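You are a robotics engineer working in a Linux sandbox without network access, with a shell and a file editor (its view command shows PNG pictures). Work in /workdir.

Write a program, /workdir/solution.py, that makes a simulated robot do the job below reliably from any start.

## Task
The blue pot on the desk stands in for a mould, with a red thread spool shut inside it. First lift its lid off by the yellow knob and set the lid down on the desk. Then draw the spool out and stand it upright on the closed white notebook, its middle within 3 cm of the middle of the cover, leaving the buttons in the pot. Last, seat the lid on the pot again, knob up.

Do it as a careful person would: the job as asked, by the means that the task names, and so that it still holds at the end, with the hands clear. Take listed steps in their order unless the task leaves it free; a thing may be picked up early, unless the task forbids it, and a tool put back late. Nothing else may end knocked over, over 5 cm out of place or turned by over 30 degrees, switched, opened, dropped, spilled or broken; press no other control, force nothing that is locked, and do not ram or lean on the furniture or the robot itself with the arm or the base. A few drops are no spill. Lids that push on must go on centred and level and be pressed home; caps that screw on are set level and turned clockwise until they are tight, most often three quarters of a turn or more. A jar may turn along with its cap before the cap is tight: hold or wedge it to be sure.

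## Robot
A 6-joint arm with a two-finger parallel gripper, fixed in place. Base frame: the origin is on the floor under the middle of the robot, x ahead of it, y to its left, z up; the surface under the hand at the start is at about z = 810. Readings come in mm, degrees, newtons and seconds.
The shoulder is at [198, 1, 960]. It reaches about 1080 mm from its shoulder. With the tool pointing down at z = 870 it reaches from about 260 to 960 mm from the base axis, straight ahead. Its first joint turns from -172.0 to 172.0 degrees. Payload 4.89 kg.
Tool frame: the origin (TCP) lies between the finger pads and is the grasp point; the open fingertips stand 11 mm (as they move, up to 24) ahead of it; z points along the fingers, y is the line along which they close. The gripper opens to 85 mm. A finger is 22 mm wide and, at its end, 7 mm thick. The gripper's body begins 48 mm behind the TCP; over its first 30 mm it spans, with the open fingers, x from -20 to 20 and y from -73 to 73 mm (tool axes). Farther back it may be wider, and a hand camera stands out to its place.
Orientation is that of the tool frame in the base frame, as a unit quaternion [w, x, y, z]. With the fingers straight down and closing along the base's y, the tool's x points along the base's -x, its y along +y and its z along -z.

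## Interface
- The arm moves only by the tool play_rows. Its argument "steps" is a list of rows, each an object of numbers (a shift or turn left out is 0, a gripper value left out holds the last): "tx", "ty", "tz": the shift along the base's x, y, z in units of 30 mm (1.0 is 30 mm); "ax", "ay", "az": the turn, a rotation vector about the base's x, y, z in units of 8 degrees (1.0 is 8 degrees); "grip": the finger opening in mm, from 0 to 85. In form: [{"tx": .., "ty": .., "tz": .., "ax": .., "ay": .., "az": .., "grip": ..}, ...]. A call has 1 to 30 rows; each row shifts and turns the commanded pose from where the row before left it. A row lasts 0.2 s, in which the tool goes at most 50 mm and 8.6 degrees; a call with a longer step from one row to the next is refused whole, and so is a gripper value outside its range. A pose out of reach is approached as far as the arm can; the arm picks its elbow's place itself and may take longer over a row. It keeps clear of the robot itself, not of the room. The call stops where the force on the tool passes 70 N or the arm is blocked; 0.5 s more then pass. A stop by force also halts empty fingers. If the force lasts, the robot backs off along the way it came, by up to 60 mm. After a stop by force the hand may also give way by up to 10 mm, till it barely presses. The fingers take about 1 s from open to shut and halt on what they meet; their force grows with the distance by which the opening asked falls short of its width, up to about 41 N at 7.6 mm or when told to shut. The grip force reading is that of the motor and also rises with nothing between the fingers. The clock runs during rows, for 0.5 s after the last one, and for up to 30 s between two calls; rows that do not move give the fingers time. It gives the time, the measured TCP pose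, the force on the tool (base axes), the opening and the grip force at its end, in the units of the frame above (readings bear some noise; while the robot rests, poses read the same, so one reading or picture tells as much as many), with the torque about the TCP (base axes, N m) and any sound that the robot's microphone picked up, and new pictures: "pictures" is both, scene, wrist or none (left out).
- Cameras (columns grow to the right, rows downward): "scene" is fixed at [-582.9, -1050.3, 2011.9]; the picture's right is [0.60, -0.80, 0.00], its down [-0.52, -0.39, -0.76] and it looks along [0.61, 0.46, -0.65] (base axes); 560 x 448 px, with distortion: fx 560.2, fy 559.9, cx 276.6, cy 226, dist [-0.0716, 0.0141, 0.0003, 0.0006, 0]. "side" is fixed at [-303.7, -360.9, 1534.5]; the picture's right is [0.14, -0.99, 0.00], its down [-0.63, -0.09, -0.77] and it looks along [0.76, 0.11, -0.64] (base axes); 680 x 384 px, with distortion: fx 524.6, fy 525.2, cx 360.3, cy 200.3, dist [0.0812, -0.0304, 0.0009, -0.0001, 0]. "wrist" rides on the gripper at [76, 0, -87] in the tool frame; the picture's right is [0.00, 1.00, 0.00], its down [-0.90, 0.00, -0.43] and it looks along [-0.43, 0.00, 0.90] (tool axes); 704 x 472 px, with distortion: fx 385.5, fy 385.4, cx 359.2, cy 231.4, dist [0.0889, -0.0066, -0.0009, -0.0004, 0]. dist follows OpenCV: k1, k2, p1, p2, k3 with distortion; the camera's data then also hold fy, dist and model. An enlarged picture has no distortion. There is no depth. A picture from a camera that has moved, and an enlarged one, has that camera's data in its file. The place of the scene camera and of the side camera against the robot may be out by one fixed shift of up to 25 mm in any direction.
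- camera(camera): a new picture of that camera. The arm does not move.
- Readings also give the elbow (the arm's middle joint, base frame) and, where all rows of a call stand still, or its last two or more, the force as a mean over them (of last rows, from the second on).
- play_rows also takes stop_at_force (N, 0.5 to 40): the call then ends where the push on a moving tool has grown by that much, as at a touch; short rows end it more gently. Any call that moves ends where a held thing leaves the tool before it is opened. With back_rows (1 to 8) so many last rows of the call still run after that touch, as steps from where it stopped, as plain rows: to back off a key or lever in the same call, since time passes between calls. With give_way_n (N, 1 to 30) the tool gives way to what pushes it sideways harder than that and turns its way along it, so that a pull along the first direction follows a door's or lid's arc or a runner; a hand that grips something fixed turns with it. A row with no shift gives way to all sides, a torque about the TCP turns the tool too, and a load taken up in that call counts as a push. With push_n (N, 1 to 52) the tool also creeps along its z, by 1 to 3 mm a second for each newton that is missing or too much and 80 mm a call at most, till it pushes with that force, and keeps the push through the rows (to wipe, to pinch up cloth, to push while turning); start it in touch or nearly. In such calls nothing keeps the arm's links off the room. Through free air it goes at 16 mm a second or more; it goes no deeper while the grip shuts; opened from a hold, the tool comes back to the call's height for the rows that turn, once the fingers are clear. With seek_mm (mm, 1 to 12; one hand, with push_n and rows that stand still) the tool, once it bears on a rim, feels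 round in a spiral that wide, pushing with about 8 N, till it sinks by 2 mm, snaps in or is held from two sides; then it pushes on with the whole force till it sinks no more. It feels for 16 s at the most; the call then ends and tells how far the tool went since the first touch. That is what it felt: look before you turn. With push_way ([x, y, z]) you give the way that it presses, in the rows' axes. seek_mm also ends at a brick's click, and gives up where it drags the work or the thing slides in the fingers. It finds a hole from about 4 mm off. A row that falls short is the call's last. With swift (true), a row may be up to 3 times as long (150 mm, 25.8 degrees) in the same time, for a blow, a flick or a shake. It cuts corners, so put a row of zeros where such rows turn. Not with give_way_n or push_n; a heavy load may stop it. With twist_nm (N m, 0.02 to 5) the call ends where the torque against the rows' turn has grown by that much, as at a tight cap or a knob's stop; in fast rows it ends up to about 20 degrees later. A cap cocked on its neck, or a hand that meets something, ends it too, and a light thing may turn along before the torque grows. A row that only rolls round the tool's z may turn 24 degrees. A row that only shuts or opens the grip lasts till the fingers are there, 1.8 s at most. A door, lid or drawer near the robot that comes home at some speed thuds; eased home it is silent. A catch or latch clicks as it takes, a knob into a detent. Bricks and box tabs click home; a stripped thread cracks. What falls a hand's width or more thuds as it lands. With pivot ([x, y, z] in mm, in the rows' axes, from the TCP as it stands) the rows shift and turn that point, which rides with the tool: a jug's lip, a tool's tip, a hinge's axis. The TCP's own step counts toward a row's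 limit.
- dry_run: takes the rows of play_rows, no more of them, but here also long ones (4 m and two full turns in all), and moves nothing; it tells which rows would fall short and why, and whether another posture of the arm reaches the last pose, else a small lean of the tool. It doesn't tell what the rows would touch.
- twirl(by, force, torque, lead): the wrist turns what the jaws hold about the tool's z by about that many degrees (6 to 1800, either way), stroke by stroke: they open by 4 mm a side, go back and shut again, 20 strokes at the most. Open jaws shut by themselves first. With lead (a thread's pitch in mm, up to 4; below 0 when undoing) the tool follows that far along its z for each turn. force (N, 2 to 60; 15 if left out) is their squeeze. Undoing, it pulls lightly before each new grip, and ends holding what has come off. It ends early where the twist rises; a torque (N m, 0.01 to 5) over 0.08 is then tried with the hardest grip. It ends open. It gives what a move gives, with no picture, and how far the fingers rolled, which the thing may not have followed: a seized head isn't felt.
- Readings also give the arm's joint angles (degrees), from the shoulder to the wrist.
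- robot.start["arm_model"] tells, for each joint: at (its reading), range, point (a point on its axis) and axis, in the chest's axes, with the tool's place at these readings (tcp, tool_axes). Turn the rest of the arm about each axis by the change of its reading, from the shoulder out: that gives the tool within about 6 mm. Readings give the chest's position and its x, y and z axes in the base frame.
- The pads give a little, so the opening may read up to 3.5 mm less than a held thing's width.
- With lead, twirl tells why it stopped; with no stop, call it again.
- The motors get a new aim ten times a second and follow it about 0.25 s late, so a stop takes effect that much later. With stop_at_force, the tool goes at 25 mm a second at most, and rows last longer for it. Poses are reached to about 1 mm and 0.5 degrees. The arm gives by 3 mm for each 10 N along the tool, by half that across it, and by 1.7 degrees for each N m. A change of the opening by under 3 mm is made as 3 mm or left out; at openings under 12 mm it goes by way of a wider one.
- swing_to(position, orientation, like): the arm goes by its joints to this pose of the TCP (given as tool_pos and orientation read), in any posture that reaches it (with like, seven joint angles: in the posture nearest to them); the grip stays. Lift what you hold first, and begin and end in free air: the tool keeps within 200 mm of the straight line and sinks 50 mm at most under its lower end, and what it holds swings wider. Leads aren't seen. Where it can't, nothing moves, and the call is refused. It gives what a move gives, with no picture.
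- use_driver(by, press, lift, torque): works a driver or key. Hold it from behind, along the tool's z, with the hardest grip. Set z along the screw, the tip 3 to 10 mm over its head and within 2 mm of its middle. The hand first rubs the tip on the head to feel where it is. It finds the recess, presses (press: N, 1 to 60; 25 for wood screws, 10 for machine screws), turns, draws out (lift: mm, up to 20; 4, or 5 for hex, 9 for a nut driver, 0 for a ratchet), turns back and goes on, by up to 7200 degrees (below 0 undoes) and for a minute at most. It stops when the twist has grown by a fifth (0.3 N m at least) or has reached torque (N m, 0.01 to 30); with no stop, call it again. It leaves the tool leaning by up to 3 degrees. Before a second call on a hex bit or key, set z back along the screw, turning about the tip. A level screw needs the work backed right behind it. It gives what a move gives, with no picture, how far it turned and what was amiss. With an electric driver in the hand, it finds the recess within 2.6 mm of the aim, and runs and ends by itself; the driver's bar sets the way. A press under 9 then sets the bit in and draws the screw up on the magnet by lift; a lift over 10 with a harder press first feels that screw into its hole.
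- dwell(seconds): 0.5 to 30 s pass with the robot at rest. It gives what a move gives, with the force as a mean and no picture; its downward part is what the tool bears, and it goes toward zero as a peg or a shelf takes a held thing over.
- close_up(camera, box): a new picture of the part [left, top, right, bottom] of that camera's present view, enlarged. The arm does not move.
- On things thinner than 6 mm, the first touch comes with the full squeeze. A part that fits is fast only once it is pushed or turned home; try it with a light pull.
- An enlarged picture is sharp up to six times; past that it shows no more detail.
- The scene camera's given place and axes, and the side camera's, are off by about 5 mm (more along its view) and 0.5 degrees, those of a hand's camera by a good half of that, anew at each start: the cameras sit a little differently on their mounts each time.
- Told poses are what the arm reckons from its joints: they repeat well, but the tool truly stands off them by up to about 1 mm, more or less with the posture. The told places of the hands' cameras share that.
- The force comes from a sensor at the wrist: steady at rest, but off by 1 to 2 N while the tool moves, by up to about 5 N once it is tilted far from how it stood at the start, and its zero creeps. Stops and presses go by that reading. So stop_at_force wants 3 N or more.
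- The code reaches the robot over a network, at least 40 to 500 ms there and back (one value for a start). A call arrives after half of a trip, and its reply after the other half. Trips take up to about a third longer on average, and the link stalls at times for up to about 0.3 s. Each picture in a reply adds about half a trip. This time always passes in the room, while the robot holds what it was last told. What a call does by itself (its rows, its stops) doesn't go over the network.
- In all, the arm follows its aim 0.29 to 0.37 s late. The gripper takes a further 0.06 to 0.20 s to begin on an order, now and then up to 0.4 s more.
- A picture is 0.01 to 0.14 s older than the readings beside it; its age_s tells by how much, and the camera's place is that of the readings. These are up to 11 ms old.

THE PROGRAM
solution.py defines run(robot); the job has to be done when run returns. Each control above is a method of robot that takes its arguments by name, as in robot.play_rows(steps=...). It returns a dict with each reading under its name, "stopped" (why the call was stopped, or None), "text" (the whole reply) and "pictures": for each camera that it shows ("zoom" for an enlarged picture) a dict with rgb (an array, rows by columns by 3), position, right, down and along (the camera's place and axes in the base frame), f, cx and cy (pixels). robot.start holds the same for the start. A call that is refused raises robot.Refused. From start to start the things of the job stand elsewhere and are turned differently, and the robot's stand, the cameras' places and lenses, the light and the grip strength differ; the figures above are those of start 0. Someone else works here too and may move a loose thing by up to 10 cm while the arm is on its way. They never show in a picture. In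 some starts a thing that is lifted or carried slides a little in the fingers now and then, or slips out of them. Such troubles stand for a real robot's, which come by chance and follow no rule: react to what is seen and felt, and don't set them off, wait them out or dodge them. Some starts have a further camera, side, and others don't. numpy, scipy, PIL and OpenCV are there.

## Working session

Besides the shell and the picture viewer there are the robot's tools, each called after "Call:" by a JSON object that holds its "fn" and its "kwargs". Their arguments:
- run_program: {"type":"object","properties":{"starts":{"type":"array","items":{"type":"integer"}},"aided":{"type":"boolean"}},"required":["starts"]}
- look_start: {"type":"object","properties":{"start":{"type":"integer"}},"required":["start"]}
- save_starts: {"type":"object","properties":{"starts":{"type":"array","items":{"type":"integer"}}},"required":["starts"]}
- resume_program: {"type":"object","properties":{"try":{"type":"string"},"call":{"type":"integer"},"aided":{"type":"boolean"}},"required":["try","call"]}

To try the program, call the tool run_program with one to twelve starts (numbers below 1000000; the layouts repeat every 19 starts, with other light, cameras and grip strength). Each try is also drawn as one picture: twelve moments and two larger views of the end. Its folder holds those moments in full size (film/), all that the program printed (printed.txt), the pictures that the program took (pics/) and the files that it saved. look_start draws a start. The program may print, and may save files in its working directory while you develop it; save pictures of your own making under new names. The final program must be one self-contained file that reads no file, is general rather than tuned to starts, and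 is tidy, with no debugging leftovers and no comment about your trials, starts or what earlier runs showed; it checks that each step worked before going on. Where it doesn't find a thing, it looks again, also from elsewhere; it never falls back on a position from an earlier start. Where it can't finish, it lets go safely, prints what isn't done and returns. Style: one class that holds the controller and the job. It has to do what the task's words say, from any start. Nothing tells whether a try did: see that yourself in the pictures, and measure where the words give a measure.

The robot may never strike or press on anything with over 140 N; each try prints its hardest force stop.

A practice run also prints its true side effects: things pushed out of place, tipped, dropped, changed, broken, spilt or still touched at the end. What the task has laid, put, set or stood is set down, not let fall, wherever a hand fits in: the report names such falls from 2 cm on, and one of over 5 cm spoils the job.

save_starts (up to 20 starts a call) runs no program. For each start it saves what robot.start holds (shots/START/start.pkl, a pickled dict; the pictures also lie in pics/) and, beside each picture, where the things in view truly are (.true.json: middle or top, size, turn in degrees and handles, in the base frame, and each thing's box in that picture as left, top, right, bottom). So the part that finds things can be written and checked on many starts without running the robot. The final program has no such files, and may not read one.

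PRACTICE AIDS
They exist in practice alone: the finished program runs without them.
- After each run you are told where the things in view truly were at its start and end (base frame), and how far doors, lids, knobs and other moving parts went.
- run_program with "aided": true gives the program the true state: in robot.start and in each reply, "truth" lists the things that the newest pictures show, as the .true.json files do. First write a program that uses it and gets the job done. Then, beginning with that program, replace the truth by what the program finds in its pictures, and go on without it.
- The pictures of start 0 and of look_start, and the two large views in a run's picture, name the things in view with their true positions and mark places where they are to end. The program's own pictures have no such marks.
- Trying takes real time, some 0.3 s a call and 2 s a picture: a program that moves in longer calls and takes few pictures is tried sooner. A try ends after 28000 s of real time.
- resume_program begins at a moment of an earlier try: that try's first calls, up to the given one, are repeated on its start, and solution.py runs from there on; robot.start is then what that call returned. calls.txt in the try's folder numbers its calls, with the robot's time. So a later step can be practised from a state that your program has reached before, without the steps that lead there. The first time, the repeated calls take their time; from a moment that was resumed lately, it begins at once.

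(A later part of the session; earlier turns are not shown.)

```bash
cd /workdir && sed -n 800,1148p solution.py
```

```text
        picture = self.carry(self.at(self.pot, rest + 16, self.facing), LID_LOAD)
        self.lid = np.r_[self.pot, KNOB_SEATED]
        edge = self.edge_in_hand(picture)
        if (edge is None or edge_at_rest is None or self.apart(edge, edge_at_rest) > 7
                or not self.pot_is_below(picture)):
            self.park_lid()
            raise RuntimeError("the lid and the pot are not in line")
        # A lid that has tilted in the fingers looks much like one that has slid: allow for half.
        slid = self.rotation(self.measured).apply(edge - edge_at_rest) / 2
        self.move(self.at(self.pot - slid[:2], rest + 10, self.facing))
        if self.touch_down(rest - 8) < rest + 5:
            self.press(2.5)
        self.release()
        seen = self.lid_in(self.look())
        self.require(seen is not None, "the lid was not seen on the pot")
        self.lid, tilt = seen
        return tilt

    # ------------------------------------------------------------------ handling the spool

    def find_open_pot(self):
        """Measure the pot's rim from straight above, once the pot stands still."""
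        for _ in range(6):
            middle = self.circle_in(self.view(self.pot, self.facing), POT_RIM, POT_RADIUS)
            if middle is None:
                found = (self.circle_in(picture, POT_RIM, POT_RADIUS) for picture in self.survey())
                middle = next((middle for middle in found if middle is not None), None)
                self.require(middle is not None, "the open pot was not found")
            moved, self.pot = self.apart(middle, self.pot), middle
            if moved < 3:
                return
        raise RuntimeError("the pot did not come to rest")

    def deepest_yaw(self, hover):
        """Feel at which yaw the hand's knuckles sink furthest into the polygonal rim."""
        turns, heights = np.array([0, 1, -1]) * RIM_PERIOD / 3, []
        for turn in turns:
            probe = hover + [0, 0, 0, turn, 0, 0]
            self.move(probe, stride=8)
            self.feel(self.raised(probe, SPOOL_TOP_IN_POT + 12 - probe[2]), force=3, stride=1)
            heights.append(self.measured[2])
            hover = self.raised(hover, heights[0] + 6 - hover[2])
            self.move(self.raised(self.pose, hover[2] - self.pose[2]), stride=8)
        tried = np.arange(-RIM_PERIOD / 2, RIM_PERIOD / 2, 0.25)
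        phase = (turns - tried[:, None]) / RIM_PERIOD % 1
        floors = heights - 13.2 * phase * (1 - phase)
        best = floors.std(axis=1).argmin()
        return hover[3] + tried[best], floors[best].mean()

    def draw_spool(self):
        """Pinch the spool's top as deep as the pot's rim lets the hand in.  False if it's gone."""
        self.find_open_pot()
        self.note_things()
        goal = self.over_notebook(PINCH)
        yaw = self.roomiest_yaw(self.pot, POT_RIM + 10, 34, POT_RIM, wish=goal[3])
        picture = self.travel(self.at(self.pot, POT_RIM + 39, yaw), grip=34, look=True)
        middle = self.circle_in(picture, POT_RIM, POT_RADIUS)
        self.require(middle is not None and self.apart(middle, self.pot) < 4, "the pot has moved")
        self.pot = middle
        top = self.spool_top_in(picture)
        if top is None:
            self.insist(not self.spool_lies_in_pot(picture),
                        "the spool lies in the pot, deeper than the hand goes")
            return False
        offset = self.apart(top, self.pot)
        place = self.pot + (top - self.pot) * max(1 - 4 / max(offset, 1), 0)
        if offset > 2.5:
            yaw = self.facing + self.wrap(2 * (self.heading(top - self.pot) - self.facing)) / 2
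        hover = self.at(place, SPOOL_TOP_IN_POT + FINGER_TIP + 6, yaw)
        self.move(self.raised(hover, self.pose[2] - hover[2]))
        self.require(not self.feel(hover, force=6, stride=5), "the hand did not fit into the pot")
        yaw, floor = self.deepest_yaw(hover)
        route = self.route(self.at(place, POT_RIM + 66, yaw), goal, SPOOL_LOAD)
        self.move(self.at(place, self.pose[2], yaw))
        self.move(self.at(place, floor + 1, yaw), stride=2)
        self.jaws(30.5)                # the knuckles draw in, and the hand can sink further
        self.press(4)
        self.grip(26, 26.7, 30)
        self.move(self.raised(self.pose, 12), *route, stride=45)
        self.require(self.holding(), "the spool did not come along")
        return True

    def spool_grasp(self, middle, yaw, pitch=0.0):
        """The pose that holds a spool with the fingertips just short of what it lies on."""
        across, along = np.abs(self.towards(pitch))[::-1]
        depth = (SPOOL_RADIUS - 2.5 - 11 * across) / along
        return self.backed(self.at(middle, middle[2], yaw, pitch), FINGER_TIP - depth)

    def grasp_cost(self, pose, opening, support):
        """The crowding at a grasp and on the way in, with more weight on the tall things."""
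        if (abs(pose[3] - self.heading(pose)) > 140
                or self.apart(self.backed(pose, WRIST), [0, 0]) > REACH[1] + 20):
            return np.inf
        return sum(self.crowding(way, opening, margin=3, support=support)
                   + 3 * self.crowding(way, opening, margin=12, support=DESK + 105)
                   for way in (pose, self.backed(pose, 45)))

    def take_spool(self, grasp, opening, middle, axis):
        """Grip the spool where it stands or lies, and lift it a little."""
        near = self.backed(grasp, 45)
        self.travel(self.overhead(near), grip=opening)
        self.require(not self.feel(near, force=5, stride=5), "the hand met something on its way")
        self.require(self.thread_misfit([self.look()], middle)(middle, axis) < 0.45,
                     "the spool is no longer where it was")
        if self.feel(grasp, force=5, stride=5):
            self.require(np.linalg.norm((self.measured - grasp)[:3]) < 6,
                         "the fingers met something beside the spool")
            self.move(self.backed(self.pose, 2))
        self.grip(0, 13, opening - 5)
        self.move(self.backed(self.pose, 20), stride=10)

    def swing(self, middle, heading, angle, support):
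        """The roomier of the two ways to tip a spool up by that angle: cost, grasp and end."""
        plans = []
        for turn, sign in ((0, 1), (180, -1)):
            yaw = self.facing + self.wrap(heading + turn - self.facing)
            grasp = self.spool_grasp(middle, yaw, sign * angle / 2)
            end = self.spool_grasp(np.r_[middle[:2], support + SPOOL_HALF], yaw, -sign * angle / 2)
            plans.append((sum(self.grasp_cost(pose, 40, support) for pose in (grasp, end)),
                          grasp, end))
        return min(plans, key=lambda plan: plan[0])

    def choose_bench(self, near):
        """The crowding at, and the place of, a bare patch where a spool can be tipped up."""
        fit = (self.room() > 45) & self.in_reach(self.cells) & (self.from_wall(self.cells) > 130)
        for thing in (self.lid, self.pot):
            fit &= self.apart(self.cells, thing) > LID_RADIUS + 45
        for place in self.failed_swings:
            fit &= self.apart(self.cells, place) > 40
        places = self.cells[::8, ::8][fit[::8, ::8]]
        self.require(len(places), "no free patch of desk was found for the spool")
        options = []
        for place in sorted(places, key=lambda place: self.apart(place, near)):
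            middle = np.r_[place, DESK + SPOOL_RADIUS]
            costs = {heading: self.swing(middle, heading, 90, DESK)[0]
                     for heading in (self.facing - 90, self.facing + 90)}
            options.append((max(costs.values()), middle))
            if options[-1][0] == 0:
                break
        return min(options, key=lambda option: option[0])

    def right_spool(self, middle, axis):
        """One move towards standing a fallen spool: tip it up, or lay it where there's room."""
        elevation = np.degrees(np.arcsin(axis[2]))
        extent = SPOOL_HALF * abs(axis[2]) + SPOOL_RADIUS * np.hypot(*axis[:2])
        support = max(middle[2] - extent, DESK)
        headings = self.facing + np.arange(0, 360, 30) if elevation < -60 else [self.heading(axis)]
        cost, grasp, end = min((self.swing(middle, heading, min(90 - elevation, 90), support)
                                for heading in headings), key=lambda plan: plan[0])
        bench_cost, bench = self.choose_bench(middle)
        self.insist(min(cost, bench_cost) < CROWDED, "there is no room to tip the spool up")
        tried = self.failed_grasps
        if cost < bench_cost + 15 and not -60 < elevation < -6 and "swing" not in tried:
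            tried.add("swing")
            self.failed_swings.append(middle)
            self.take_spool(grasp, 40, middle, axis)
            self.move(self.raised(grasp, 24), self.raised(end, 20))
            self.touch_down(end[2] - 16)
            self.failed_swings.pop()
        else:
            options = [(self.grasp_cost(grasp, opening, support) + abs(pitch) / 10, (turn, pitch),
                        grasp, opening)
                       for turn, opening in ((0, 40), (180, 40), (90, 55), (270, 55))
                       for pitch in (0, -15, 15, -30, 30)
                       for yaw in [self.facing + self.wrap(self.heading(axis) + turn - self.facing)]
                       for grasp in [self.spool_grasp(middle, yaw, pitch)]
                       if (turn, pitch) not in tried and (opening == 40 or elevation > -60)]
            cost, (turn, pitch), grasp, opening = min(options, key=lambda option: option[0])
            self.insist(cost < CROWDED, "the spool lies where the hand does not fit")
            tried.add((turn, pitch))
            if elevation < -60:
                bench[2] = DESK + SPOOL_HALF
            yaws = [self.facing + self.wrap(side + turn) for side in (-90, 90)]
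            yaw = min((yaw for yaw in yaws if abs(yaw - self.facing) < 100),
                      key=lambda yaw: abs(yaw - grasp[3]))
            end = self.spool_grasp(bench, yaw, pitch)
            self.take_spool(grasp, opening, middle, axis)
            self.carry(self.raised(end, 20), SPOOL_LOAD * [1, 1, 0.4, 1.5])
            self.touch_down(end[2] - 10)
        self.release()
        tried.clear()
        return self.pose[:2] + 45 * self.rotation(self.pose).apply(UP)[:2]

    def fetch_spool(self):
        """Find the spool on the desk, stand it up if it has fallen, and take it from above."""
        pictures = self.survey(self.survey(), off_wall=400)
        self.find_notebook(pictures, self.book, 150)
        places = [place for picture in pictures for place in self.threads_in(picture)
                  if self.apart(place, self.pot) > POT_RADIUS - 15]
        self.require(places, "the spool was not found")
        near = min(places, key=lambda place: self.apart(places, place).sum())
        for _ in range(8):
            middle, axis, views = self.locate_spool(near)
            pictures += views
            self.map_desk(self.overview + pictures)
            self.note_things()
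            if axis[2] > 0.95:
                support = middle[2] - SPOOL_HALF
                yaw = self.roomiest_yaw(middle, middle[2] + 13, 40, support)
                self.take_spool(self.spool_grasp(middle, yaw), 40, middle, axis)
                return
            near = self.right_spool(middle, axis)
        raise RuntimeError("the spool could not be stood up")

    def over_notebook(self, overlap):
        """The pose that holds the spool, by that much of its top, just over the cover's middle."""
        rest = COVER + 2 * SPOOL_HALF - overlap + FINGER_TIP
        return self.at(self.book, rest + 16, self.roomiest_yaw(self.book, rest, 45, COVER))

    def put_on_notebook(self, overlap):
        """Stand the held spool on the cover's middle, following the notebook if it has moved."""
        for _ in range(3):
            self.find_notebook([self.look()], self.book, 110)
            if self.apart(self.book, self.pose) < 8:
                break
            self.note_things()
            self.carry(self.over_notebook(overlap), SPOOL_LOAD - [0, 0, overlap - PINCH, 0])
        self.touch_down(COVER + 2 * SPOOL_HALF - overlap + FINGER_TIP - 28)
        self.release()

    # ------------------------------------------------------------------ the steps

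    def search_knob(self):
        """The seated knob's rough place, from any camera, with the arm at one place or another."""
        names = sorted(self.robot.start["pictures"], reverse=True)     # wrist, side, scene
        bearings = self.heading(self.home) + np.array([0, 30, 60, 90, -30])
        for station in [self.home] + [self.at(420 * self.towards(b), CRUISE, b) for b in bearings]:
            self.travel(station, grip=85)
            knob = self.rough_knob((self.robot.camera(camera=name)["pictures"][name]
                                    for name in names), KNOB_SEATED)
            if knob is not None:
                return knob
        raise RuntimeError("the pot was not found")

    def find_things(self):
        """Find the pot, calibrate the hand's camera on its knob, and map the desk."""
        self.mount = np.zeros(6)
        knob = self.search_knob()
        yaw = self.heading(knob)
        first = self.travel(self.at(knob[:2] - 110 * self.towards(yaw), CRUISE, yaw), look=True)
        knob = self.rough_knob([first], KNOB_SEATED)
        self.require(knob is not None, "the knob was not seen from close by")
        knob = self.rough_knob([self.move(self.at(knob, CRUISE, yaw), look=True)], KNOB_SEATED)
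        self.require(knob is not None, "the knob was not seen from above")
        views = [self.move(self.at(knob, z, yaw + turn), look=True)
                 for z, turn in ((CRUISE, -75), (CRUISE, 75), (CRUISE, 0), (CRUISE - 30, 0))]
        self.require(self.calibrate(views), "the views of the knob did not agree")
        views = [first] + views[:3]
        self.learn_desk_colour(views)
        self.wall = None
        self.map_desk(views)
        self.overview = self.survey(views)
        self.require(self.find_notebook(self.overview, self.pot, 600), "the notebook was not found")
        self.map_desk(self.overview)
        self.choose_parking()

    def open_pot(self):
        """Lift the lid by its knob and set it down on the desk."""
        tilt = self.find_lid()
        if tilt < 3 and abs(self.lid[2] - KNOB_SEATED) < 3 and self.apart(self.lid, self.pot) > 8:
            self.pot = self.lid[:2]
            self.find_notebook(self.survey(), self.book, 150)
            self.choose_parking()
            self.find_lid()
        self.take_lid()
        self.park_lid()
        seen = self.lid_in(self.look())
        self.require(seen is not None, "the lid was not seen on the desk")
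        self.lid, tilt = seen
        if tilt > 4 or self.lid[2] > DESK + LID_FOOT + 6:
            self.bare &= self.apart(self.cells, self.parking) > 40
            self.choose_parking()
            raise RuntimeError("the lid does not lie flat on the desk")

    def stand_spool(self):
        """Take the spool, out of the pot or from wherever it is, and stand it on the notebook."""
        self.spool = None
        if not self.find_notebook([self.view(self.book, self.facing)], self.book, 110):
            self.require(self.find_notebook(self.survey(), self.pot, 600), "the notebook is gone")
        if self.draw_spool():
            self.put_on_notebook(PINCH)
        else:
            self.fetch_spool()
            self.put_on_notebook(FULL_GRIP)
        self.check_spool()

    def check_spool(self):
        middle, axis, pictures = self.locate_spool(self.book)
        self.spool = middle
        self.require(self.find_notebook(pictures, self.book, 110),
                     "the notebook was not seen under the spool")
        self.require(axis[2] > 0.95, "the spool does not stand upright")
        self.require(self.apart(middle, self.book) < 20, "the spool is off the middle of the cover")

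    def close_pot(self):
        """Seat the lid on the pot."""
        if self.lid[2] > POT_RIM:
            self.open_pot()
        self.find_open_pot()
        if self.find_lid() > 4:
            self.open_pot()
            self.find_lid()
        for _ in range(3):
            tilt = self.seat_lid()
            offset = self.apart(self.lid, self.pot)
            if tilt < 2.5 and abs(self.lid[2] - KNOB_SEATED) < 2.2 and offset < 2.5:
                return
            self.require(tilt < 5 and offset < 8, "the lid is not seated")
            self.find_lid()
            picture = self.look()      # a rim that shows beside the lid makes it seem too high
            self.lid = self.on_plane(picture, self.project(picture, self.lid), KNOB_SEATED)[0]
        raise RuntimeError("the lid is not centred")

    def attempt(self, step, tries):
        """Do a step, starting it afresh after each trouble.  False if it never worked."""
        for _ in range(tries):
            try:
                step()
                return True
            except Exception as trouble:
                print(f"{step.__name__.replace('_', ' ')}: {trouble}")
            try:
                self.let_go()
            except self.robot.Refused as trouble:
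                print(f"let go: {trouble}")
            if self.hopeless:
                break
        return False

    def run(self):
        steps = [(self.find_things, 4, "finding the things"),
                 (self.open_pot, 6, "setting the lid on the desk"),
                 (self.stand_spool, 12, "standing the spool on the notebook"),
                 (self.close_pot, 7, "seating the lid")]
        for index, (step, tries, _) in enumerate(steps):
            if not self.attempt(step, tries):
                print("Not done:", ", ".join(name for _, _, name in steps[index:]))
                return
        if not self.attempt(self.check_spool, 2):
            if not all(self.attempt(step, 4) for step in
                       (self.open_pot, self.stand_spool, self.close_pot)):
                print("Not done: the spool was disturbed and could not be put right")
                return
        self.move(self.overhead(self.pose))
        print("Done: the spool stands on the notebook and the lid is seated.")


def run(robot):
    MouldJob(robot).run()
```

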